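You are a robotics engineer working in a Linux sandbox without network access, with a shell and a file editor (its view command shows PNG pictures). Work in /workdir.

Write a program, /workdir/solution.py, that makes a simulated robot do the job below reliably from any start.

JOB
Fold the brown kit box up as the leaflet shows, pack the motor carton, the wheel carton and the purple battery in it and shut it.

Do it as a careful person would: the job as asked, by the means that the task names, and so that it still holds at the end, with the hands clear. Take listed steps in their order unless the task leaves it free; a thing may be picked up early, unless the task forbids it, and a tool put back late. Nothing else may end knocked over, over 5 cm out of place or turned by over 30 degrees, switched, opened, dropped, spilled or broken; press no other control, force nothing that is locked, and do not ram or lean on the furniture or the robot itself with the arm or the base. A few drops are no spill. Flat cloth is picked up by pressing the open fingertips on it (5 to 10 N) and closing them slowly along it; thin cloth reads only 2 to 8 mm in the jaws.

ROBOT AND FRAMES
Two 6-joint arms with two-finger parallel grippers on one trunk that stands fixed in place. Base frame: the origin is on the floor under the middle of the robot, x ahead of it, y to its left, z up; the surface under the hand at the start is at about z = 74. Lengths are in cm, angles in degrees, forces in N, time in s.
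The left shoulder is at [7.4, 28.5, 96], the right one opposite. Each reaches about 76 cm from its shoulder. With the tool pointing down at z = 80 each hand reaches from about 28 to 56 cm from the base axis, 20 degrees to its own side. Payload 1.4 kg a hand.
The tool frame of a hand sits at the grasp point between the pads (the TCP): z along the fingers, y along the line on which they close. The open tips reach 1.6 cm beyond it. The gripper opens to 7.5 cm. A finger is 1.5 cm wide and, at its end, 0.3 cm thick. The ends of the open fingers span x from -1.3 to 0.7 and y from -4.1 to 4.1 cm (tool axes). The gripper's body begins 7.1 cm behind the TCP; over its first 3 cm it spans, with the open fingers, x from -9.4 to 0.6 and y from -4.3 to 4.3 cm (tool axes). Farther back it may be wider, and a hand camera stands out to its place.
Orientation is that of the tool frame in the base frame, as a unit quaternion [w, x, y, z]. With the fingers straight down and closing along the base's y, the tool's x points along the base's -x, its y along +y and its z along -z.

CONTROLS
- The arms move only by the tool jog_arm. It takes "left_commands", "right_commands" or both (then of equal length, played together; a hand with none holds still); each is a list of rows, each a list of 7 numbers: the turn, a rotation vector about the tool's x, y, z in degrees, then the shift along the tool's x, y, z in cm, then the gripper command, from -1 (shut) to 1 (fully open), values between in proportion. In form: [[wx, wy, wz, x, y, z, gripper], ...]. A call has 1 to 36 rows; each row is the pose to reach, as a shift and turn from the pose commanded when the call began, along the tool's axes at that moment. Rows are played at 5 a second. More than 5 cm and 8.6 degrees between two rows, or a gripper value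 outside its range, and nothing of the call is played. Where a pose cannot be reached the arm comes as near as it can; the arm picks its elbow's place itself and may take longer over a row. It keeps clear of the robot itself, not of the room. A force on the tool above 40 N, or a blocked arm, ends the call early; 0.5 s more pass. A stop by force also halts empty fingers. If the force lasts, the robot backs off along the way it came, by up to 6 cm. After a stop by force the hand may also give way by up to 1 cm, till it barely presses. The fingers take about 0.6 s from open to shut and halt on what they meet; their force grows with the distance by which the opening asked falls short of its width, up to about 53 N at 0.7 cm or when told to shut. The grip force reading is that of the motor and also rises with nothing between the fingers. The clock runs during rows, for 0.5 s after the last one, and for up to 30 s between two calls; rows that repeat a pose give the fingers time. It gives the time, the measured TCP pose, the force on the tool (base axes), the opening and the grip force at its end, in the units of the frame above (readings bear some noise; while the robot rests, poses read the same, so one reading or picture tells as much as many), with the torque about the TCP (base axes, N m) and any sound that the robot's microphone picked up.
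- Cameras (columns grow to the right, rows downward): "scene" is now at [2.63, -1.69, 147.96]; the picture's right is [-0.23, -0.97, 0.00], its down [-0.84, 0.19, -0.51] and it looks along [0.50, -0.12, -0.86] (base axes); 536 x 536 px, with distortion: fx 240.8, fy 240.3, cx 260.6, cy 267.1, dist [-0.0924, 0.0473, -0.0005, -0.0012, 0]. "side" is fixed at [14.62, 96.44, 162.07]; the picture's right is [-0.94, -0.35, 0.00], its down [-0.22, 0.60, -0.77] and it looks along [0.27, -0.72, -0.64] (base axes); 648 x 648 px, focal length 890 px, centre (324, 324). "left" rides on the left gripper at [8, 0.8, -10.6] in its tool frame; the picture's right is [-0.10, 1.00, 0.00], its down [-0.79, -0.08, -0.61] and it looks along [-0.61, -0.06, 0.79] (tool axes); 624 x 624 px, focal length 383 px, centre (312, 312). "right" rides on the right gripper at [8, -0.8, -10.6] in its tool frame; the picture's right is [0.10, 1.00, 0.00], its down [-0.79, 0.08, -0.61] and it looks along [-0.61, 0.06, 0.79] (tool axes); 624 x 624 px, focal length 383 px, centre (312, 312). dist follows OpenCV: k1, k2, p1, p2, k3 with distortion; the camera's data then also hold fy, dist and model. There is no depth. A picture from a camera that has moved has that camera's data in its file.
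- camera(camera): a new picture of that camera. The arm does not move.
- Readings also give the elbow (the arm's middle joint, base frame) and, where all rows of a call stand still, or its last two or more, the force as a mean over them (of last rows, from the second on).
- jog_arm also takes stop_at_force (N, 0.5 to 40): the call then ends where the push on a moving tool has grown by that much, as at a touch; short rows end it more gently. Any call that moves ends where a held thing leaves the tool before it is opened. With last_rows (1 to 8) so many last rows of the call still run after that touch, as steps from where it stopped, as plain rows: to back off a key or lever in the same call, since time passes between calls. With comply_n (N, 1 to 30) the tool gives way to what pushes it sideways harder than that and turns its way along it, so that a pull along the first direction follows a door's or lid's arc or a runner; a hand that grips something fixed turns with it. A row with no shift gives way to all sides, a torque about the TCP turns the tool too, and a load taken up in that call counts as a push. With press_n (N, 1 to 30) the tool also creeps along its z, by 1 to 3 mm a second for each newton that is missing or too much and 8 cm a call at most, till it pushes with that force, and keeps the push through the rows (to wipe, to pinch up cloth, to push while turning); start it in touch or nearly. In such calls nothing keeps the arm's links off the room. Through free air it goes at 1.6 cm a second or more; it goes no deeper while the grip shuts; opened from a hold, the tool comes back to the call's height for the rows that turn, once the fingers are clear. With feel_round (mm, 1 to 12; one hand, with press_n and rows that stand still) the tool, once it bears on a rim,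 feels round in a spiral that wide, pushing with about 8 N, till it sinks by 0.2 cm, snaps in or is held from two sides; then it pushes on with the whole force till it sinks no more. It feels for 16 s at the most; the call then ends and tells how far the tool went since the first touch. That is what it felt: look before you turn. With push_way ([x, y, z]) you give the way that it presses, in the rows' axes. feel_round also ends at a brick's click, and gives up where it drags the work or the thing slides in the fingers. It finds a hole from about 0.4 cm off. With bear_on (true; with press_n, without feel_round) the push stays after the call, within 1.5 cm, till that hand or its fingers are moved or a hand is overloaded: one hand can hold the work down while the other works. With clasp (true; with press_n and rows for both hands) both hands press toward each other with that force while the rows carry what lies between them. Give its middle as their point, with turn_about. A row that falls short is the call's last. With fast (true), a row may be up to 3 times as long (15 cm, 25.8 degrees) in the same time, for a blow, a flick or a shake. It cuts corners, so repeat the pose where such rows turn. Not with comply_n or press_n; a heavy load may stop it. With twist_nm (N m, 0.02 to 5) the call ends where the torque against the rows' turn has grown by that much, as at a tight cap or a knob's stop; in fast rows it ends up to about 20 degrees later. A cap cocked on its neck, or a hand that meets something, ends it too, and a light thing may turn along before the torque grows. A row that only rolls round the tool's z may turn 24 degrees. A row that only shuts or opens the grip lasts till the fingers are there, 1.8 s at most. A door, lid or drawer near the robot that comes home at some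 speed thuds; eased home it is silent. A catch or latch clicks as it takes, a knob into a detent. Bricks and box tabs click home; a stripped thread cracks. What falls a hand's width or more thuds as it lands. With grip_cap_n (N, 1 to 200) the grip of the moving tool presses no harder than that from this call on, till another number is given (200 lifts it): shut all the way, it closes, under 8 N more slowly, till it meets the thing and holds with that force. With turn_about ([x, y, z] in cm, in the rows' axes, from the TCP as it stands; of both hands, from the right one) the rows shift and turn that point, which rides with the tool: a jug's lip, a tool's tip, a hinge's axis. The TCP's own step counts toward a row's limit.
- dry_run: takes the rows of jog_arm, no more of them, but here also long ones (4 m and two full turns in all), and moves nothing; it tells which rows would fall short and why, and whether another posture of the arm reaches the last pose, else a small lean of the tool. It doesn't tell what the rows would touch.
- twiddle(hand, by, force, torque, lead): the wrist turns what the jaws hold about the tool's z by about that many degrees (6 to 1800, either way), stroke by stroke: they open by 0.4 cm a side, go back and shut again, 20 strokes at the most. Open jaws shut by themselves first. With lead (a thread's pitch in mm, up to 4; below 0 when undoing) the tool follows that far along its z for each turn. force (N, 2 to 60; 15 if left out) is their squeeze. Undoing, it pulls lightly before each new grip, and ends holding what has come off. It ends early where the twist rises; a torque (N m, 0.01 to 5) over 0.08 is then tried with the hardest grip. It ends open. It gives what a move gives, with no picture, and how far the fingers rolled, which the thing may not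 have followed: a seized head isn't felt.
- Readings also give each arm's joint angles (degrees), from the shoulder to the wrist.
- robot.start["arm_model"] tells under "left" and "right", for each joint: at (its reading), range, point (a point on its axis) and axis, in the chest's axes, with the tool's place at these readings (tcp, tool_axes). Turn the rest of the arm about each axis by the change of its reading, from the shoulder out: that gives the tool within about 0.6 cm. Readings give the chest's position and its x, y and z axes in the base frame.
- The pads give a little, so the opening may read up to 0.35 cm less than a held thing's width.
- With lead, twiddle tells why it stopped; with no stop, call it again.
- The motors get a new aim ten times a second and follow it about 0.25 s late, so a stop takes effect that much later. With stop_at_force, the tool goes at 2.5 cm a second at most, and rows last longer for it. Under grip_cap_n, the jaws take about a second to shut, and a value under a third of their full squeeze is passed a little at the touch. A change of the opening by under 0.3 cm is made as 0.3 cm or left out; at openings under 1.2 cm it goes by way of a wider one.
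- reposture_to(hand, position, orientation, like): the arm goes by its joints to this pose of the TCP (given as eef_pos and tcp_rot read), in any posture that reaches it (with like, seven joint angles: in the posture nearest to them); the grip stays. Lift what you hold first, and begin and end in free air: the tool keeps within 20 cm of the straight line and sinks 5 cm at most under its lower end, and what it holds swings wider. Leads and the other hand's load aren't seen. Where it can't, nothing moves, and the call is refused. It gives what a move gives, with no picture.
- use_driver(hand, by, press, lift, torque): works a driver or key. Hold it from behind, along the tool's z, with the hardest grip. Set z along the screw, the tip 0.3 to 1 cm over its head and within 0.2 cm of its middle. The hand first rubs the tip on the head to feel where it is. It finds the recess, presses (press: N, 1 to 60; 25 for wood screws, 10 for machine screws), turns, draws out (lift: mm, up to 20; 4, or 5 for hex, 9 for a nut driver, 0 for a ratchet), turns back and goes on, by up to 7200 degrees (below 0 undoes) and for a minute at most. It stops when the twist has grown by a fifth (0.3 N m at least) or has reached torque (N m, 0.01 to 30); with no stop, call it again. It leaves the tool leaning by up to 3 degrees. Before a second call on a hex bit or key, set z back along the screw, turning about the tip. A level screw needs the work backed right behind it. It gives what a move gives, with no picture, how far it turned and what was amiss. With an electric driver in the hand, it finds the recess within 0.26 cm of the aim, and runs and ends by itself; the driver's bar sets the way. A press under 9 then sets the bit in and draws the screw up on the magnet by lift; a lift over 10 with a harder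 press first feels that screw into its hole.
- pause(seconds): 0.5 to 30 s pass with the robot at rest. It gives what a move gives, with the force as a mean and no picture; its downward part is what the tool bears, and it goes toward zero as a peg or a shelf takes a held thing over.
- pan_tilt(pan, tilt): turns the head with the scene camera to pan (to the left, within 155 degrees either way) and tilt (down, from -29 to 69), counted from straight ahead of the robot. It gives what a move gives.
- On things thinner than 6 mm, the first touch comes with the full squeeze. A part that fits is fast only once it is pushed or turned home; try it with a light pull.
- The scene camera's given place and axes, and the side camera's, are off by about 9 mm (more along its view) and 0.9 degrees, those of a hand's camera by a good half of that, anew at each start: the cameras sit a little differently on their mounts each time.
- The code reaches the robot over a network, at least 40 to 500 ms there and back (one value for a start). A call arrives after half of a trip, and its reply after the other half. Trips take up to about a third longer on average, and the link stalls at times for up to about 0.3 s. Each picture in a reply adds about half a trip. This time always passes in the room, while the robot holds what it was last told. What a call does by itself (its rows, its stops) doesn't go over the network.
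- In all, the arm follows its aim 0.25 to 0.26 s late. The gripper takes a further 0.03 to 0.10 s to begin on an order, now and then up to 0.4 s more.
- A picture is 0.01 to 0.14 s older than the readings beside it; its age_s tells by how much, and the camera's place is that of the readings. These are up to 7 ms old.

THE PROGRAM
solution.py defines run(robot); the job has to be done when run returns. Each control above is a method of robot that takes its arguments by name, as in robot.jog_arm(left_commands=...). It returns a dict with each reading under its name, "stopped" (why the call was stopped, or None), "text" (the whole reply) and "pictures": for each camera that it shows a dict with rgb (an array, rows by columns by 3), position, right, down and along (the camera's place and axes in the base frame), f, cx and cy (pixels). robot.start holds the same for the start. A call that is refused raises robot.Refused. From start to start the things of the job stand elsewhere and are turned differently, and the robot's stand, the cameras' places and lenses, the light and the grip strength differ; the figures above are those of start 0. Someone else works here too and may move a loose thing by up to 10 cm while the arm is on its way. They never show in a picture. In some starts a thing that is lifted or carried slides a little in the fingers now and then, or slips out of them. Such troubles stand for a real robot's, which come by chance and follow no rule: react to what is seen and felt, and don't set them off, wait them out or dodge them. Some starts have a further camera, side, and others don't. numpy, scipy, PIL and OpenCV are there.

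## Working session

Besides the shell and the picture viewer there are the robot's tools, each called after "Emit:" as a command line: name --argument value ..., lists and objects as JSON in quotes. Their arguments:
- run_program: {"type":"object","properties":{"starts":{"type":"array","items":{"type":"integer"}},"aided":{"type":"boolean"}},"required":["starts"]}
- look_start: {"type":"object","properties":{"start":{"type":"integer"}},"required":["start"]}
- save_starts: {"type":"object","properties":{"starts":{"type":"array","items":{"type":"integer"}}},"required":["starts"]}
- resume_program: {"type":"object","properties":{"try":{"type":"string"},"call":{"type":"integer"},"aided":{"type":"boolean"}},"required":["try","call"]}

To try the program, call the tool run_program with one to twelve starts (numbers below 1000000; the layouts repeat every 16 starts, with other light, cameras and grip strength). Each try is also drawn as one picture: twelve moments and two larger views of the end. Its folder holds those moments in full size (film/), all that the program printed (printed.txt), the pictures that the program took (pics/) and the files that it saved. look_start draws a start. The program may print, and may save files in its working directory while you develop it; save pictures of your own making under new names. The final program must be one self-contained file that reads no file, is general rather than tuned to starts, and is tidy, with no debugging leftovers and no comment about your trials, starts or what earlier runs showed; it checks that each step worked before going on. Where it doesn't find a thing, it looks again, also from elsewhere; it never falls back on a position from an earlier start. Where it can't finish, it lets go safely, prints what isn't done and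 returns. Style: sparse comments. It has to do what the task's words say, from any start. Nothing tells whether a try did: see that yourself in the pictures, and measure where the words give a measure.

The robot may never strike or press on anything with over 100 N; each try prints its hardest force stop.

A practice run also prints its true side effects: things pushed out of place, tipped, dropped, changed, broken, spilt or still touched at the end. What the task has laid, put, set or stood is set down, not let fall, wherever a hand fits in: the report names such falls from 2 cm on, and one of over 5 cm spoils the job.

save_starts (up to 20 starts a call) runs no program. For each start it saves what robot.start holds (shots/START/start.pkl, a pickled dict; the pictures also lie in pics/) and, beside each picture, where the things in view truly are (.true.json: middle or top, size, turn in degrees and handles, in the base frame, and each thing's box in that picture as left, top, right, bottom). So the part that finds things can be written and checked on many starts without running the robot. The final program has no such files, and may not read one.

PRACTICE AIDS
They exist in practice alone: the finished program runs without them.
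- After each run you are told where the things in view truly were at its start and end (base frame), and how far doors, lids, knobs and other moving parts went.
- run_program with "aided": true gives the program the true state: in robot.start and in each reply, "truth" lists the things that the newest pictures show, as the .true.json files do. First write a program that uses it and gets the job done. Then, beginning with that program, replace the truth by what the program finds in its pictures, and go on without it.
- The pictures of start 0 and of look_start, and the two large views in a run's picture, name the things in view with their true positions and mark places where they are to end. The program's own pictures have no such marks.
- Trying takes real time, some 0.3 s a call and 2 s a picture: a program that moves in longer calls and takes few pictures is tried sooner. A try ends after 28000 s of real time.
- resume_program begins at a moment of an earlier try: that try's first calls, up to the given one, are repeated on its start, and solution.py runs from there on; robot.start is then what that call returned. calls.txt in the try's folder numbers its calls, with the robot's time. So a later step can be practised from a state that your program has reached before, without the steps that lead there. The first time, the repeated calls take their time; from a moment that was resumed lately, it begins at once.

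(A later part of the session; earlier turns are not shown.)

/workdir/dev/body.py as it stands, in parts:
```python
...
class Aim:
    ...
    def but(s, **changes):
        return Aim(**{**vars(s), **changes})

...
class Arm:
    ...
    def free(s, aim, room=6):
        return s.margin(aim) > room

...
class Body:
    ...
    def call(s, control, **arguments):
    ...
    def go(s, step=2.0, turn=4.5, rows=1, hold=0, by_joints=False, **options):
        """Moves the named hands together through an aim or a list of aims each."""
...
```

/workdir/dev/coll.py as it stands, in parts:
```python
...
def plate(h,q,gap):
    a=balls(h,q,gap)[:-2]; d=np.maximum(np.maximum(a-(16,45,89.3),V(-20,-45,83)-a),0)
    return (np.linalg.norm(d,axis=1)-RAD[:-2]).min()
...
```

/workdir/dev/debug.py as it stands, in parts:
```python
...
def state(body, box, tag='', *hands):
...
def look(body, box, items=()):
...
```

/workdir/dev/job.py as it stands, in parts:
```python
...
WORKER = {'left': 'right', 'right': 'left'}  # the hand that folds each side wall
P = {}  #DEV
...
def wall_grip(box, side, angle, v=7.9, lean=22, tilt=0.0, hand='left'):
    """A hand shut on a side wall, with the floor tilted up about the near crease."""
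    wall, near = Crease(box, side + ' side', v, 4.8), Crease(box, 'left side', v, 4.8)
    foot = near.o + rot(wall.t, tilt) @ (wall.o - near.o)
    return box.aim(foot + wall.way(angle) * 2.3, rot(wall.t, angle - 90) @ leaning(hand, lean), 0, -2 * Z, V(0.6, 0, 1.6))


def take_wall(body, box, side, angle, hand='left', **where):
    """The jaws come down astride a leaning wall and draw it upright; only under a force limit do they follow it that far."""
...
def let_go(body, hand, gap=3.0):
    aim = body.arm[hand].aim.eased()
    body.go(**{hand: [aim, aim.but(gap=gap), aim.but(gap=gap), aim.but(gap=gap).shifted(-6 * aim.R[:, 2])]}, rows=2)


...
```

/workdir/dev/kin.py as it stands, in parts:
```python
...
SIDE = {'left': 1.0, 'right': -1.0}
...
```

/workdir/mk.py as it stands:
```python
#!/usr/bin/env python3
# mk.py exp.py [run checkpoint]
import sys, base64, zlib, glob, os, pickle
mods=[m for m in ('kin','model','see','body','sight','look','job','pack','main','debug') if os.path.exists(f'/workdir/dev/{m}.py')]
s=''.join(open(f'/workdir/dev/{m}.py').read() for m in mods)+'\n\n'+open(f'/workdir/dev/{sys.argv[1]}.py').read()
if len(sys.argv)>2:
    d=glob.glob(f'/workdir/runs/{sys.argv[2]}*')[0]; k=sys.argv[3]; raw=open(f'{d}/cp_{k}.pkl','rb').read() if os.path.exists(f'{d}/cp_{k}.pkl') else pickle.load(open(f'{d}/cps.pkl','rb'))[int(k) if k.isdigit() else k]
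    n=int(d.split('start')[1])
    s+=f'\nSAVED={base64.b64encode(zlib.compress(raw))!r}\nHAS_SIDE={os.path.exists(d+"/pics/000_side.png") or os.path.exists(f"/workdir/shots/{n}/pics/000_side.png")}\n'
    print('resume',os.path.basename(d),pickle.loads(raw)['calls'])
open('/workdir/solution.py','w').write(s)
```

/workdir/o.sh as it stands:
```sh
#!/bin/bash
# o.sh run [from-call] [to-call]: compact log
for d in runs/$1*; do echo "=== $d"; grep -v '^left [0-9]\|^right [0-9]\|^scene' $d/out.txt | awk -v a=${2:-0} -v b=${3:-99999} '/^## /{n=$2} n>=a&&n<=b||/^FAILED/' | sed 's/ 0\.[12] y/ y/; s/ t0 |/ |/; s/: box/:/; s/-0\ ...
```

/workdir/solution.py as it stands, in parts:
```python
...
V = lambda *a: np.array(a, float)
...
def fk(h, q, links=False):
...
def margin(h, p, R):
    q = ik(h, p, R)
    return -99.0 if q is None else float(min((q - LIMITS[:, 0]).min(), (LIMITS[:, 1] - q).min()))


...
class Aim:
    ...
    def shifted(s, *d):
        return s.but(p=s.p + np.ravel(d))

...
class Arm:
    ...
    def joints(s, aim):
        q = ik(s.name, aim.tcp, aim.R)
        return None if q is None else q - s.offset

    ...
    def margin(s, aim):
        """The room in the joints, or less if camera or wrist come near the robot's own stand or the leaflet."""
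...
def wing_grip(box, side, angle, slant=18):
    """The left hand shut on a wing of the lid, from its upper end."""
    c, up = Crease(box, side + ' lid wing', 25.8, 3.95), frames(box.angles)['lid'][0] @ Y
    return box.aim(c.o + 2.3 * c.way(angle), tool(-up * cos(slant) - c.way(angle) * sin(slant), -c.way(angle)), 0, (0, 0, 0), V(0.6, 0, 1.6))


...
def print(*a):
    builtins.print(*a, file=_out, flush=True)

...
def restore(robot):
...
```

```bash
cd /workdir; ./o.sh 110_start3 150 | grep -v 'seen\|landed\|again' | head -70;  ./o.sh 110_start0 | grep -A3 'roll front' | grep -v 'seen\|landed\|again' | head -8; grep -h 'look\|low\|shut\|seat' runs/091*/out.txt | cut -c1-200 | head
```

```text
=== runs/110_start3
## 161 start front
[166 358s] pinched: 0.2 0.1 y-0 | LS 80 LFE 90 LBE -3 RS 90 RFE 92 | l 9.5,5.4,2.6 e 0.4,-0.1,0.1 F 0,-0,-3 g 0.2/52
[169 367s] tilted: 0.2 -1.7 5.4 y-0 t38 | FW 37 LS 80 LFE 89 RS 90 RFE 91 | l 9.4,1.0,10.7 e 0.2,0,0.1 F -1,-0,1 g 0.2/52 | r 1.8,-11.9,0.2 e -0.2,0.1,-0.1 F 0,0,-15 g 0/36
[172 375s] down: -0.2 0.1 y1 | FW 16 LS 80 LFE 89 LBE -3 RS 89 RFE 91 | l 9.0,5.5,2.5 e -0.1,0,0.1 F 0,-1,-4 g 0.2/52 | r 2.1,-16.9,8.6 e 0.3,0.1,0.3 F 0,0,-1 g 0/36
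[181 385s] look: -0.2 0.1 y1 | FW 16 LS 80 LFE 89 LBE -3 RS 81 RFE 91
## 181 roll front
[186 407s] low: -0.2 0 y0 | FW 93 WT 66 IW 17 LS 83 LFE 117 LBE -3 RS 83 RFE 118 | r 0.6,-6.4,5.5 e 0.6,1.0,5.0 F 1,2,-23 g 2.8/0
[187 409s] shut: -0.2 0 y0 | FW 92 WT 74 IW 11 LS 85 LFE 118 LBE -3 RS 85 RFE 118 | r 1.0,-6.5,5.5 e 1.0,1.8,5.0 F 1,1,-16 g 0/40
[188 411s] seat: -0.2 0 y0 | FW 92 WT 75 IW 11 LS 86 LFE 118 LBE -3 RS 86 RFE 118 | r 1.0,-6.4,5.5 e 1.0,1.9,5.0 F 1,1,-27 g 0/40
[198 427s] look: -0.2 0 y0 | FW 38 WT 47 IW 4 LS 80 LFE 83 LBE -3 RS 81 RFE 84
## 198 roll front
[202 445s] low: -0.2 0.3 y-0 | FW 91 WT 83 IW 15 LS 92 LFE 116 LBE -3 RS 91 RFE 113 | r 0.2,-6.5,4.6 e 0.2,0.9,4.1 F 1,2,-23 g 3.2/20
[203 448s] shut: -0.2 0.3 y-0 | FW 91 WT 81 IW 19 LS 92 LFE 114 LBE -3 RS 92 RFE 112 | r 0.3,-6.8,4.7 e 0.3,1.5,4.2 F 1,0,-17 g 2.7/52
[204 450s] seat: -0.2 0.3 y-0 | FW 91 WT 82 IW 18 LS 92 LFE 114 LBE -3 RS 92 RFE 111 | r 0.3,-6.7,4.8 e 0.3,1.6,4.3 F 1,1,-28 g 2.7/6
[214 466s] look: -0.1 0.3 y-0 | FW 51 WT 48 IW 7 LS 80 LBE -3 RS 81
## 214 roll front
[218 484s] low: -0.2 0.5 y0 | FW 91 WT 81 IW 18 LS 92 LFE 115 LBE -3 RS 91 RFE 111 | r 0,-6.4,4.5 e 0,1.0,4.0 F 1,2,-22 g 3.2/20
[219 486s] shut: -0.2 0.5 y0 | FW 91 WT 77 IW 25 LS 92 LFE 114 LBE -3 RS 91 RFE 111 | r 0.2,-6.7,4.7 e 0.2,1.6,4.2 F 1,1,-18 g 2.8/52
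[220 488s] seat: -0.2 0.5 y0 | FW 91 WT 78 IW 24 LS 92 LFE 112 LBE -3 RS 91 RFE 109 | r 0.1,-6.6,4.7 e 0.1,1.7,4.2 F 1,1,-28 g 2.8/7
[230 504s] look: -0.2 0.5 y0 | FW 51 WT 48 IW 11 LS 80 LBE -3 RS 81
## 230 roll front
[234 522s] low: -0.2 0.4 y0 | FW 91 WT 76 IW 26 LS 92 LFE 115 LBE -3 RS 91 RFE 111 | r 0,-6.4,4.5 e 0,1.0,4.0 F 1,2,-22 g 3.2/20
[235 524s] shut: -0.2 0.4 y0 | FW 91 WT 29 IW 134 LS 92 LFE 90 LBE -3 RS 92 RFE 90 | r 0.2,-7.8,4.5 e 0.2,0.5,4.0 F 1,1,-15 g 0.9/52
[236 527s] seat: -0.2 0.3 y0 | FW 90 WT 77 IW 103 LS 89 LFE 90 LBE -3 RS 89 RFE 90 | r 0.6,-8.0,0.7 e 0.6,0.3,0.2 F -1,-0,-14 g 1.0/6
[246 543s] look: -0.2 0.3 y0 | WT 76 IW 103 LBE -3
## 246 take box
[249 553s] taken: -0.2 0.3 y-0 | WT 76 IW 104 LBE -3 | r 1.0,-8.2,1.0 e 0,0.1,-0.2 F -0,-0,-3 g 0.9/53
## 249 fold back ear left
[252 562s] ear: -0.1 0.3 y-0 | WT 76 IW 104 LBE 170 | l -8.1,4.8,1.8 e -0.7,0.4,-0.2 F -1,-1,0 g 0/40
[258 571s] look: -0.1 0.3 y-0 | WT 76 IW 104 LBE 91
## 258 fold back ear right
[261 581s] ear: -0.2 0 y-0 | WT 76 IW 104 LBE 91 RBE 172 | l 8.1,4.5,2.6 e 0.7,0.1,0.5 F 1,-1,-1 g 0/40
[267 590s] look: -0.2 0 y-0 | WT 76 IW 104 LBE 91 RBE 93
## 267 raise back
[271 607s] pinched: -0.4 0 -0.1 y0 t33 | WT 75 IW 105 | l 0,30.9,-1.0 e 0,-0.1,0 F -0,1,-0 g 0.2/52 | r 0.7,-8.3,0.9 e -0.3,0,-0.3 F 0,-0,-3 g 0.9/52
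[272 612s] up: -0.2 -0.1 y0 | WT 76 IW 104 BW 90 LID 18 FLAP -10 | l 0.5,3.4,21.8 e 0.5,0,0.5 F -1,-1,3 g 0.2/52 | r 0.8,-8.4,1.0 e -0.2,-0.1,-0.2 F 0,0,-4 g 0.9/52
[279 627s] look: -0.2 0.1 y-1 | WT 76 IW 105 LBE 91 RBE 93
wing pose (np.float64(14.448999282181532), 40, 6, 52, 15)
## 279 slide 40.0 6.0 52.0 15.0
[285 638s] look: -0.3 0.5 -0.1 y0 t14 | WT 75 IW 105 BW 33 LBE 91 RBE 93
wing pose (np.float64(11.650965001560635), 40, 6, 52, 19.6)
## 285 fold wing left
   !! 286 left hand out of reach: row 10 (row 10: the arm would meet the robot's body; short by 0.3 cm and 1.0 degrees)
fold wing left: a move fell short
   !! 287 left hand out of reach: row 3 (row 3: the arm would meet the robot's body; short by 1.8 cm and 0 degrees)
FAILED reposture_to was refused: it found no way there; nothing moved ['exp:1821', 'proceed:1642', 'recover:544']
[287 644s] at failure: -0.1 1.2 -0.1 y-0 t15 | WT 75 IW 105 BW 33 LID 7 RBE 93 | l -13.2,25.7,13.0 e -0.1,-0.2,-0.5 F -1,22,14 g 6.5/0 | r 0.8,-7.3,0.5 e 0,0,0 F 0,-0,-0 g 0.9/53
## 192 roll front
[197 396s] low: 0.1 0.3 y-1 | FW 94 WT 63 IW 17 LS 82 LFE 119 RS 81 RFE 121 | r 0.6,-6.2,6.1 e 0.6,1.2,5.6 F 1,3,-25 g 2.8/0
[198 398s] shut: 0.1 0.3 y-1 | FW 93 WT 70 IW 13 LS 83 LFE 120 RS 83 RFE 120 | r 0.9,-5.9,6.0 e 0.9,2.4,5.5 F 1,1,-17 g 0/40
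[199 400s] seat: 0.1 0.3 y-1 | FW 92 WT 71 IW 13 LS 84 LFE 121 RS 84 RFE 121 | r 0.8,-5.9,6.0 e 0.8,2.4,5.5 F 1,1,-27 g 0/41
--
## 209 roll front
[213 432s] low: 0.1 0.6 y-1 | FW 92 WT 84 IW 10 LS 92 LFE 127 RS 91 RFE 121 | r 0.3,-6.4,5.2 e 0.3,1.0,4.7 F 0,2,-24 g 3.3/25
[214 434s] shut: 0.1 0.6 y-1 | FW 90 WT 87 IW 3 LS 88 LFE 117 RS 88 RFE 112 | r 0.6,-7.4,5.6 e 0.6,0.9,5.1 F 1,2,-17 g 0/39
[249 723s] low: box 0.1 -0.0 0.1 y0 t0 | IW 58 FW 90 WT 98 RFE 90 LFE 90 LS 92 RS 90 LBE -28 RBE -29 | r 0.4,-7.4,0.7 e 0.4,-0.0,0.2 F -1,1,-7 g 2.7/5
[250 725s] shut: box 0.1 -0.0 0.1 y0 t0 | FW 90 IW 108 WT 72 RFE 90 LFE 90 LS 92 RS 90 LBE -28 RBE -29 | r 0.5,-8.3,0.7 e 0.5,0.0,0.2 F -1,0,-4 g 0.8/52
[251 727s] seat: box 0.1 -0.0 0.1 y0 t0 | FW 90 IW 99 WT 82 RFE 90 LFE 90 LS 92 RS 90 LBE -28 RBE -29 | r 0.5,-8.2,0.3 e 0.5,0.1,-0.2 F -1,-0,-12 g 0.9/5
[255 733s] look: box 0.1 -0.0 0.1 y0 t0 | RS 90 WT 82 IW 98 FW 90 LS 92 RFE 90 RBE -29 LFE 90 LBE -28
```

```bash
cd /workdir; grep -l 'heard' runs/*/out.txt | tr '\n' ' '; grep -h 'heard' runs/*/out.txt | cut -c1-100 | sort | uniq -c | head; cat > dev/e56.py <<'E'
P.update(aided=1)
def exp(body, box):
    side='left'
    hand = WORKER[side]
    where = dict(hand=hand, v=2.5 * SIDE[hand], lean=10 if hand == 'left' else 42)
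    for mode in ('plain','pause','cycle'):
        upright = take_wall(body, box, side, 88, **where)
        over = [wall_grip(box, side, a, **where).but(F=-4 * Z) for a in range(94, 151, 4)]
        over = [upright, *itertools.takewhile(lambda aim: body.arm[hand].free(aim, 3), over)]
        body.go(**{hand: over}, hold=8)
        state(body, box, f'over {mode}', hand)
        if mode=='pause':
            for k in range(2): body.call('pause', seconds=25); state(body, box, f'over {mode}', hand)
        if mode=='cycle':
            for k in range(4): body.go(**{hand: over[:3:-1]+over[4:]}, hold=2); state(body, box, f'over {mode}', hand)
        body.go(**{hand: over[::-1]})
        let_go(body, hand, 3.5)
        look(body, box)
    body.call('pause', seconds=25); look(body, box)
E
./mk.py e56 110_start11 118
```

```text
runs/017_start6/out.txt runs/091_start11/out.txt       1    !! 251 heard: click, click
      1    !! 83.6 heard: thud, thud
resume 110_start11 118
```

Emit:
resume_program --try "110_start11" --call 118 --aided true

```text
start 11: the program ran to its end; ended at 418 s after 62 calls; force stops 0; side effects: none; picture: runs/111_start11/film.png
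truly, at the start (base frame, cm): brown kit box middle [38.7, 5.2, 74.1], turned 9.0 degrees; motor carton middle [48.6, -21.8, 75.9], turned -85.0 degrees; brown kit box inside top [38.7, 5.4, 74.3], turned 9.0 degrees; wheel carton middle [41.2, -22.2, 75.6], turned -85.0 degrees; purple battery middle [33.7, -22.6, 75.2], turned -90.0 degrees; blue parts tray middle [41.2, -22.2, 74.6], turned -87.0 degrees; brown kit box inner wall middle [41.3, -11.1, 74.1], turned to 0.0 degrees (shut 90.0, open 0.0); brown kit box left side middle [27.3, 3.4, 74.1], turned to 0.0 degrees (shut 90.0, open 0.0); brown kit box left front ear middle [29.0, -7.7, 74.1], turned to -0.0 degrees (shut 90.0, open 0.0); brown kit box wall top middle [40.9, -8.4, 74.1], turned to -0.0 degrees (shut 90.0, open 0.0); brown kit box front wall middle [40.4, -5.7, 74.1], turned to -0.0 degrees (shut 90.0, open 0.0); brown kit box left back ear middle [25.6, 14.3, 74.1], turned to 0.0 degrees (shut 90.0, open 0.0); brown kit box back wall middle [37.0, 16.2, 74.1], turned to -0.0 degrees (shut 90.0, open 0.0); brown kit box right front ear middle [51.9, -4.1, 74.1], turned to -0.0 degrees (shut 90.0, open 0.0); brown kit box left lid wing middle [24.9, 25.3, 74.1], turned to 0.0 degrees (shut 90.0, open 0.0); brown kit box right side middle [50.1, 7.0, 74.1], turned to 0.0 degrees (shut 90.0, open 0.0)
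truly, at the end (base frame, cm): brown kit box middle [40.6, 10.5, 74.2], turned 2.0 degrees; motor carton middle [48.6, -21.8, 75.9], turned -85.0 degrees; brown kit box inside top [40.6, 10.7, 74.3], turned 2.0 degrees; wheel carton middle [41.2, -22.2, 75.6], turned -85.0 degrees; purple battery middle [33.7, -22.6, 75.2], turned -90.0 degrees; brown kit box left front ear middle [31.3, -1.0, 76.5], turned to -4.0 degrees (shut 90.0, open 0.0); brown kit box left back ear middle [30.7, 21.2, 76.5], turned to -4.3 degrees (shut 90.0, open 0.0); brown kit box left lid wing middle [29.4, 32.1, 74.2], turned to 1.2 degrees (shut 90.0, open 0.0); brown kit box wall top middle [41.0, -3.3, 74.2], turned to 0.8 degrees (shut 90.0, open 0.0); brown kit box inner wall middle [41.0, -6.0, 74.2], turned to 0.0 degrees (shut 90.0, open 0.0); brown kit box lid middle [39.9, 32.1, 74.1], turned to 0.0 degrees (shut 90.0, open 0.0); brown kit box front wall middle [40.9, -0.6, 74.2], turned to 0.2 degrees (shut 90.0, open 0.0); brown kit box left side middle [31.2, 10.2, 76.6], turned to 84.6 degrees (shut 90.0, open 0.0); brown kit box back wall middle [40.2, 21.6, 74.2], turned to -0.0 degrees (shut 90.0, open 0.0); brown kit box lid flap middle [39.7, 42.2, 74.2], turned to 0.3 degrees (shut 90.0, open 0.0); brown kit box right front ear middle [50.9, -0.4, 76.4], turned to -8.9 degrees (shut 90.0, open 0.0)
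truly, parts that move: brown kit box inner wall turns from 90 (shut) to 0 (open) degrees: 0 at the start, 0 to 0.1 on the way, 0 at the end; brown kit box left side turns from 90 (shut) to 0 (open) degrees: 0 at the start, -0.1 to 143.9 on the way, 84.6 at the end; brown kit box left front ear turns from 90 (shut) to 0 (open) degrees: -0 at the start, -16.3 to 2.6 on the way, -4 at the end; brown kit box wall top turns from 90 (shut) to 0 (open) degrees: -0 at the start, -0 to 1.3 on the way, 0.8 at the end; brown kit box front wall turns from 90 (shut) to 0 (open) degrees: -0 at the start, -0.1 to 2.7 on the way, 0.2 at the end; brown kit box left back ear turns from 90 (shut) to 0 (open) degrees: 0 at the start, -16.5 to 0.2 on the way, -4.3 at the end; brown kit box back wall turns from 90 (shut) to 0 (open) degrees: -0 at the start, -1.8 to 3.7 on the way, -0 at the end; brown kit box right front ear turns from 90 (shut) to 0 (open) degrees: -0 at the start, -24.1 to -0 on the way, -8.9 at the end
```

```bash
cd /workdir; ./o.sh 111 | grep -v 'seen\|landed\|again' | head -60
```

```text
=== runs/111_start11
[123 241s] pinched: -0.3 0.5 0.3 y0 t1 | LS 87 RS 80 RFE -9 | r -9.3,-2.1,2.7 e -0.1,0.4,0.2 F -1,-3,2 g 0.2/53
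[124 247s] over plain: 0.5 0.8 0.3 y2 t1 | LS 144 LFE -16 LBE -16 RS 80 RFE -9 | r -6.4,-1.8,1.5 e 0.7,0.7,0.2 F -1,-3,-2 g 0.2/53
[134 260s] look: 0.4 0 y0 | LS 79 LFE -4 LBE -4 RS 80 RFE -9
[139 269s] pinched: -0.5 0.3 y1 | LS 88 LFE -4 LBE -4 RS 80 RFE -9 | r -9.6,-2.6,2.1 e -0.4,-0.1,-0.3 F -0,-1,-1 g 0.2/53
[140 274s] over pause: 0.4 0.7 y0 | LS 142 LFE -13 LBE -13 RS 80 RFE -9 | r -7.1,-2.1,1.4 e 0.2,0.4,-0.1 F 1,-2,-2 g 0.2/53
[141 300s] over pause: 0.4 0.6 y0 | LS 143 LFE -14 LBE -15 RS 80 RFE -9 | r -7.0,-2.1,1.4 e 0.2,0.4,-0.1 F 1,-1,-2 g 0.2/53
[142 325s] over pause: 0.4 0.5 y0 | LS 143 LFE -15 LBE -15 RS 80 RFE -9 | r -7.0,-2.2,1.4 e 0.2,0.3,-0.1 F 0,-1,-2 g 0.2/53
[152 338s] look: 0 -0.2 y0 | LS 85 LFE -4 LBE -4 RS 80 RFE -9
[157 347s] pinched: -0.4 0.2 y0 | LS 88 LFE -4 LBE -4 RS 80 RFE -9 | r -9.5,-2.6,2.3 e -0.3,-0.1,-0.2 F -0,-1,-1 g 0.2/53
[158 352s] over cycle: 0.4 0.7 y0 | LS 142 LFE -13 LBE -13 RS 80 RFE -9 | r -7.1,-2.1,1.4 e 0.1,0.4,0 F 1,-2,-1 g 0.2/53
[159 358s] over cycle: 0.6 0.6 y0 | LS 142 LFE -10 LBE -10 RS 79 RFE -9 | r -6.9,-2.1,1.4 e 0.4,0.4,0 F -0,-2,-2 g 0.2/53
[160 363s] over cycle: 0.6 0.6 y0 | LS 142 LFE -10 LBE -10 RS 79 RFE -9 | r -6.8,-2.1,1.4 e 0.4,0.4,0 F 0,-1,-2 g 0.2/53
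[161 369s] over cycle: 0.7 0.7 y0 | LS 142 LFE -10 LBE -10 RS 79 RFE -9 | r -6.7,-2.1,1.5 e 0.5,0.4,0 F -0,-1,-2 g 0.2/53
[162 374s] over cycle: 0.6 0.7 y0 | LS 142 LFE -10 LBE -11 RS 79 RFE -9 | r -6.8,-2.1,1.4 e 0.4,0.4,0 F 1,-1,-3 g 0.2/53
[172 387s] look: 0.1 -0.1 y0 | LS 85 LFE -4 LBE -4 RS 79 RFE -9
[180 417s] look: -0.2 0.1 y0 | LS 85 LFE -4 LBE -4 RS 79 RFE -9
```

```bash
cd /workdir; ./mk.py e54 110_start3 285; cat > tmp/r3.py <<'E'
import runpy,os,sys,pickle
os.chdir('/workdir/tmp'); sys.path.insert(0,'/workdir/dev')
import coll
G=runpy.run_path('/workdir/solution.py'); globals().update(G); import builtins; print=builtins.print
body,box=restore(None); arm=body.arm['left']; print(box.place,box.tilt,box.angles['back wall'],box.angles['lid'])
side='left'; name=side+' lid wing'
for first in np.arange(box.angles[name], 70, 5):
    around = wing_grip(box, side, box.angles[name]).but(R=wing_grip(box, side, first).R, gap=5)
    pre=around.shifted(-5 * around.R[:, 2])
    print(round(first), round(arm.margin(wing_grip(box, side, first)),1), round(arm.margin(pre),1), pre.p, arm.joints(pre))
    if arm.free(wing_grip(box, side, first)) and arm.free(pre): break
q0=arm.joints(arm.aim); q1=arm.joints(pre)
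L=pickle.load(open('/workdir/runs/110_start3/log.pkl','rb'))[0]
for n,c,r in L:
    if n>=285 and 'left_eef_pos' in r: print(n,r['left_eef_pos'],r['left_joint angles'],r['left_force'],r['stopped'])
for t in np.linspace(0,1,11):
    q=q0+(q1-q0)*t; p,R=fk('left',q); print(t.round(1),p,q,round(coll.plate('left',q,5),1), (p+R@V(8,0,-11)), (p+R@V(-9,0,-9)))
E
python3 tmp/r3.py
```

```text
resume 110_start3 285
[40.48  5.38 52.81] 14 33.4 5
1 15.3 25.7 [15.59  8.51 95.51] [ 99.06  -3.25 122.14  62.25 132.04 -18.97]
286 [14.81, 8.22, 97.02] [98.4, -3.2, 0.0, 121.5, 63.4, 130.2, -20.1] [-0.1, -0.7, 1.3] None
287 [14.9, 8.04, 97.13] [98.6, -3.2, 0.0, 121.6, 62.8, 131.5, -18.9] [1.1, -0.5, 1.2] None
0.0 [ 32.78  25.79 108.58] [ 20.23  -5.87  87.01  83.95  95.13 -60.69] 22.2 [ 28.49  33.73 118.77] [ 31.8   16.96 117.7 ]
0.1 [ 32.09  23.06 107.22] [ 28.11  -5.61  90.53  81.78  98.82 -56.52] 20.7 [ 28.2   30.7  117.77] [ 30.64  13.87 115.89]
0.2 [ 31.07  20.44 105.89] [ 36.    -5.35  94.04  79.61 102.51 -52.35] 19.0 [ 27.45  27.77 116.76] [ 29.01  10.94 114.1 ]
0.3 [ 29.74  17.98 104.61] [ 43.88  -5.08  97.55  77.44 106.2  -48.17] 17.2 [ 26.25  25.02 115.72] [ 26.94   8.25 112.33]
0.4 [ 28.12  15.72 103.38] [ 51.76  -4.82 101.07  75.27 109.89 -44.  ] 15.2 [ 24.64  22.53 114.63] [ 24.48   5.89 110.6 ]
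0.5 [ 26.25  13.7  102.2 ] [ 59.64  -4.56 104.58  73.1  113.58 -39.83] 13.1 [ 22.68  20.37 113.51] [ 21.69   3.91 108.93]
0.6 [ 24.18  11.96 101.07] [ 67.53  -4.3  108.09  70.93 117.27 -35.66] 11.0 [ 20.46  18.61 112.33] [ 18.64   2.35 107.31]
0.7 [21.95 10.51 99.98] [ 75.41  -4.04 111.61  68.76 120.97 -31.48] 9.0 [ 18.04  17.3  111.1 ] [ 15.41   1.25 105.76]
0.8 [19.62  9.37 98.95] [ 83.29  -3.77 115.12  66.59 124.66 -27.31] 7.2 [ 15.53  16.45 109.83] [ 12.07   0.62 104.29]
0.9 [17.23  8.54 97.98] [ 91.18  -3.51 118.63  64.42 128.35 -23.14] 5.9 [ 13.03  16.07 108.5 ] [  8.71   0.48 102.91]
1.0 [14.85  8.02 97.07] [ 99.06  -3.25 122.14  62.25 132.04 -18.97] 4.8 [ 10.64  16.15 107.13] [  5.39   0.81 101.62]
```

```bash
cd /workdir; ls runs/110_start3/film | tr '\n' ' '
```

```text
00_0s.png 01_44s.png 02_91s.png 03_132s.png 04_182s.png 05_234s.png 06_278s.png 07_367s.png 08_467s.png 09_544s.png 10_625s.png 11_645s.png 
```

```bash
cd /workdir && wc -l dev/*.py | tail -80 && cat mk.py o.sh && cat dev/kin.py dev/model.py
```

```text
    17 dev/an1.py
    23 dev/an2.py
   154 dev/base.py
    61 dev/base0.py
   266 dev/body.py
    12 dev/calls.py
    22 dev/coll.py
   172 dev/debug.py
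    25 dev/e1.py
    25 dev/e10.py
    29 dev/e11.py
    17 dev/e12.py
     2 dev/e13.py
    34 dev/e14.py
    38 dev/e15.py
    34 dev/e16.py
    13 dev/e17.py
    40 dev/e18.py
    49 dev/e19.py
    23 dev/e2.py
    51 dev/e20.py
    52 dev/e21.py
    52 dev/e22.py
    41 dev/e23.py
    46 dev/e24.py
    48 dev/e25.py
    59 dev/e26.py
    64 dev/e27.py
    59 dev/e28.py
    51 dev/e29.py
    18 dev/e3.py
    26 dev/e30.py
    62 dev/e31.py
    19 dev/e32.py
     6 dev/e33.py
     6 dev/e34.py
    24 dev/e35.py
    10 dev/e36.py
    17 dev/e37.py
    10 dev/e38.py
    11 dev/e39.py
    34 dev/e4.py
     4 dev/e40.py
     5 dev/e41.py
    17 dev/e42.py
     3 dev/e43.py
     5 dev/e44.py
     3 dev/e45.py
     8 dev/e46.py
     9 dev/e47.py
     6 dev/e48.py
     5 dev/e49.py
    33 dev/e5.py
     5 dev/e50.py
     7 dev/e51.py
     4 dev/e52.py
    12 dev/e53.py
     3 dev/e54.py
     3 dev/e55.py
    19 dev/e56.py
    33 dev/e6.py
    26 dev/e7.py
    28 dev/e8.py
    34 dev/e9.py
    21 dev/geo.py
   514 dev/job.py
   102 dev/kin.py
    18 dev/kin_test.py
    40 dev/lib.py
   134 dev/look.py
    90 dev/main.py
    60 dev/mock.py
    84 dev/model.py
    16 dev/mont.py
    51 dev/pack.py
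   166 dev/see.py
   237 dev/sight.py
  3627 total
#!/usr/bin/env python3
# mk.py exp.py [run checkpoint]
import sys, base64, zlib, glob, os, pickle
mods=[m for m in ('kin','model','see','body','sight','look','job','pack','main','debug') if os.path.exists(f'/workdir/dev/{m}.py')]
s=''.join(open(f'/workdir/dev/{m}.py').read() for m in mods)+'\n\n'+open(f'/workdir/dev/{sys.argv[1]}.py').read()
if len(sys.argv)>2:
    d=glob.glob(f'/workdir/runs/{sys.argv[2]}*')[0]; k=sys.argv[3]; raw=open(f'{d}/cp_{k}.pkl','rb').read() if os.path.exists(f'{d}/cp_{k}.pkl') else pickle.load(open(f'{d}/cps.pkl','rb'))[int(k) if k.isdigit() else k]
    n=int(d.split('start')[1])
    s+=f'\nSAVED={base64.b64encode(zlib.compress(raw))!r}\nHAS_SIDE={os.path.exists(d+"/pics/000_side.png") or os.path.exists(f"/workdir/shots/{n}/pics/000_side.png")}\n'
    print('resume',os.path.basename(d),pickle.loads(raw)['calls'])
open('/workdir/solution.py','w').write(s)
#!/bin/bash
# o.sh run [from-call] [to-call]: compact log
for d in runs/$1*; do echo "=== $d"; grep -v '^left [0-9]\|^right [0-9]\|^scene' $d/out.txt | awk -v a=${2:-0} -v b=${3:-99999} '/^## /{n=$2} n>=a&&n<=b||/^FAILED/' | sed 's/ 0\.[12] y/ y/; s/ t0 |/ |/; s/: box/:/; s/-0\.0/0/g; s/\b0\.0/0/g; s/, approached as far as the arm can//; s/; the commanded pose.*//' | cut -c1-${W:-190}; tail -3 $d/printed.txt | cut -c1-200; done
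import itertools
import math
import re

import cv2
import numpy as np
from scipy.fft import fft2, ifft2
from scipy.optimize import least_squares
from scipy.spatial.transform import Rotation as Rot

X, Y, Z = np.eye(3)
DOWN = np.diag([-1.0, 1.0, -1.0])
HANDS = ('left', 'right')
SIDE = {'left': 1.0, 'right': -1.0}
LIMITS = np.array([[-148, 173], [-88, 118], [2, 175], [-88, 88], [2, 178], [-118, 118]], float)
V = lambda *a: np.array(a, float)


def quat_R(q):
    return Rot.from_quat([q[1], q[2], q[3], q[0]]).as_matrix()


def R_quat(R):
    q = Rot.from_matrix(R).as_quat()
    return [float(v) for v in (q[3], q[0], q[1], q[2])]


def unit(v):
    v = np.asarray(v, float)
    return v / np.linalg.norm(v)


def rot(axis, deg):
    return cv2.Rodrigues(unit(axis) * math.radians(deg))[0]


def rotvec(R):
    return np.degrees(Rot.from_matrix(R).as_rotvec())


TOOL0 = np.array([[0, 0, 1.0], [0, 1, 0], [-1, 0, 0]])


def fk(h, q, links=False):
    s = SIDE[h]
    R1 = rot(Z, -s * q[0])
    sh = V(6, 30 * s, 96) + R1 @ V(2, 0, 0)
    el = sh + R1 @ rot(Y, q[1]) @ V(0, 0, 26.4)
    R3 = R1 @ rot(Y, q[1] + q[2] - 90)
    j4 = el + R3 @ V(24.5, 0, 6)
    R4 = R3 @ rot(Y, q[3])
    w = j4 + R4 @ V(7.4, 0, 0)
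    R = R4 @ rot(Z, s * (q[4] - 90)) @ rot(X, -s * q[5]) @ TOOL0
    p = w + R @ V(4.4, 0, 16.63)
    return (p, R, (sh, el, j4, w, R4)) if links else (p, R)


def ik(h, p, R):
    s = SIDE[h]
    w = p - R @ V(4.4, 0, 16.63) - V(6, 30 * s, 96)
    yaw = math.degrees(math.atan2(w[1], w[0]))
    Rl = rot(Z, -yaw) @ R
    z = Rl[:, 2]
    side = math.degrees(math.asin(np.clip(z[1], -1, 1)))
    pitch = math.atan2(-z[2], z[0])
    r = math.hypot(w[0], w[1]) - 2 - 7.4 * math.cos(pitch)
    u = w[2] + 7.4 * math.sin(pitch)
    a, b, d = 26.4, math.hypot(24.5, 6), math.hypot(r, u)
    if d > a + b - 0.05 or d < 5:
        return None
    q2 = 90 - math.degrees(math.atan2(u, r) + math.acos((a * a + d * d - b * b) / (2 * a * d)))
    q3 = 180 - math.degrees(math.acos((a * a + b * b - d * d) / (2 * a * b))) + math.degrees(math.atan2(6, 24.5))
    pitch = math.degrees(pitch)
    M = (rot(Y, pitch) @ rot(Z, side)).T @ Rl @ TOOL0.T
    roll = math.degrees(math.atan2(M[2, 1], M[1, 1]))
    return V(-s * yaw, q2, q3, pitch + 90 - q2 - q3, 90 + s * side, -s * roll)


def margin(h, p, R):
    q = ik(h, p, R)
    return -99.0 if q is None else float(min((q - LIMITS[:, 0]).min(), (LIMITS[:, 1] - q).min()))


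def jacobian(h, q):
    p, R = fk(h, q)
    J = np.zeros((6, 6))
    for j in range(6):
        p2, R2 = fk(h, q + 0.01 * np.eye(6)[j])
        J[:3, j] = (p2 - p) / 0.01
        J[3:, j] = rotvec(R2 @ R.T) / 0.01
    return J


def turned(vector):
    return cv2.Rodrigues(np.radians(np.asarray(vector, float)))[0]


def tool(z, x):
    """The tool's axes with the fingers along z and the camera's side towards x."""
    z = unit(z)
    x = unit(np.asarray(x, float) - z * (z @ x))
    return np.column_stack([x, np.cross(z, x), z])

# The kit box in its own frame: u across, v towards the lid, w up, from the middle of the floor's underside.
CARD = 0.3


def _panels():
    both = lambda half: half + [(-u, v) for u, v in half[::-1]]
    P = {
        'floor': (None, None, both([(9.15, -8.65), (9.15, 8.62)])),
        'front wall': ('floor', (0, -8.65, 0, -1), both([(9.22, -13.45), (9.22, -8.65)])),
        'wall top': ('front wall', (0, -13.45, 0, -1), both([(8.85, -14.15), (8.85, -13.45)])),
        'inner wall': ('wall top', (0, -14.15, 0, -1), both([(3.2, -18.6), (3.4, -19.0), (6.6, -19.0), (6.8, -18.6), (8.6, -18.6), (8.8, -14.15)])),
        'back wall': ('floor', (0, 8.62, 0, 1), both([(9.15, 8.62), (9.15, 13.5)])),
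        'lid': ('back wall', (0, 13.5, 0, 1), both([(8.7, 13.5), (8.7, 29.75)])),
        'lid flap': ('lid', (0, 29.75, 0, 1), both([(8.2, 29.75), (7.0, 33.7)])),
    }
    for name, s in (('left', -1), ('right', 1)):
        m = lambda pts: [(s * u, v) for u, v in pts][::s]
        P[name + ' side'] = ('floor', (s * 9.15, 0, s, 0), m([(9.15, -8.3), (13.95, -8.3), (13.95, 8.33), (9.15, 8.33)]))
        P[name + ' front ear'] = (name + ' side', (0, -8.3, 0, -1), m([(9.4, -14.2), (12.7, -14.2), (13.7, -12.3), (13.7, -8.3), (9.4, -8.3)]))
        P[name + ' back ear'] = (name + ' side', (0, 8.33, 0, 1), m([(9.4, 8.33), (13.7, 8.33), (13.7, 12.0), (12.7, 13.8), (9.4, 13.8)]))
        P[name + ' lid wing'] = ('lid', (s * 8.7, 0, s, 0), m([(8.7, 14.1), (9.8, 14.5), (11.4, 16.15), (12.65, 18.4), (12.65, 27.5), (8.7, 29.0)]))
    return {n: (p, h, np.array(q, float)) for n, (p, h, q) in P.items()}


PANELS = _panels()
NAMES = list(PANELS)
SLOTS = [np.array([(s * 3.15, -8.25), (s * 3.15, -7.72), (s * 6.85, -7.72), (s * 6.85, -8.25)][::s]) for s in (-1, 1)]


def frames(angles):
    """For each panel the turn and shift that take it from the flat blank to its place. Angles may be arrays."""
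    F = {'floor': (np.eye(3), np.zeros(3))}
    for n, (parent, hinge, _) in PANELS.items():
        if parent:
            R, t = F[parent]
            u, v, du, dv = hinge
            at, K = V(u, v, CARD / 2), np.array([[0, 0, -du], [0, 0, -dv], [du, dv, 0]])
            a = np.radians(angles.get(n, 0.0))[..., None, None]
            H = np.eye(3) + np.sin(a) * K + (1 - np.cos(a)) * (K @ K)
            F[n] = R @ H, t + (R @ (at - H @ at)[..., None])[..., 0]
    return F


def _sites(step=1.3):
    """Short pieces of the cut edges and creases: panel, middle, half length as a vector, and the child for a crease."""
    out = []
    for k, (n, (parent, hinge, poly)) in enumerate(PANELS.items()):
        for ring in [poly] + (SLOTS if n == 'floor' else []):
            for a, b in zip(ring, np.roll(ring, -1, 0)):
                length = np.linalg.norm(b - a)
                count = max(1, round(length / step))
                for i in range(count if length > 0.8 else 0):
                    mid = a + (b - a) * (i + 0.5) / count
                    on = [c for c, (p, h, _) in PANELS.items() if n in (c, p) and h and abs((mid - h[:2]) @ h[2:]) < 0.01]
                    if n not in on:
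                        out.append((k, *mid, CARD / 2, *((b - a) / count / 2), 0, NAMES.index(on[0]) if on else -1))
    out = np.array(out)
    return out[:, 0].astype(int), out[:, 1:4], out[:, 4:7], out[:, 7].astype(int)


SITE_PANEL, SITE_AT, SITE_HALF, SITE_CHILD = _sites()


def inside(poly, q):
    a, b = poly[:, None], np.roll(poly, -1, 0)[:, None]
    with np.errstate(divide='ignore', invalid='ignore'):
        cross = ((a[..., 1] > q[:, 1]) != (b[..., 1] > q[:, 1])) & (
            q[:, 0] < a[..., 0] + (q[:, 1] - a[..., 1]) * (b[..., 0] - a[..., 0]) / (b[..., 1] - a[..., 1]))
    return cross.sum(0) % 2 == 1


def hidden(F, eye, P, slack=0.5):
    """Which of the points P some panel hides from the eye."""
    out, far = False, np.linalg.norm(P - eye, axis=-1)
    for n, (R, t) in F.items():
        e, q = np.broadcast_arrays((eye - t)[..., None, :] @ R, (P - t[..., None, :]) @ R)
        with np.errstate(divide='ignore', invalid='ignore'):
            s = (CARD / 2 - e[..., 2]) / (q[..., 2] - e[..., 2])
        cut = (s > 0) & ((1 - s) * far > slack) & (abs(q[..., 2] - CARD / 2) > 0.2)
        if cut.any():
            cut[cut] = inside(PANELS[n][2], e[cut][:, :2] + (q[cut] - e[cut])[:, :2] * s[cut][:, None])
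        out = out | cut
    return out
```

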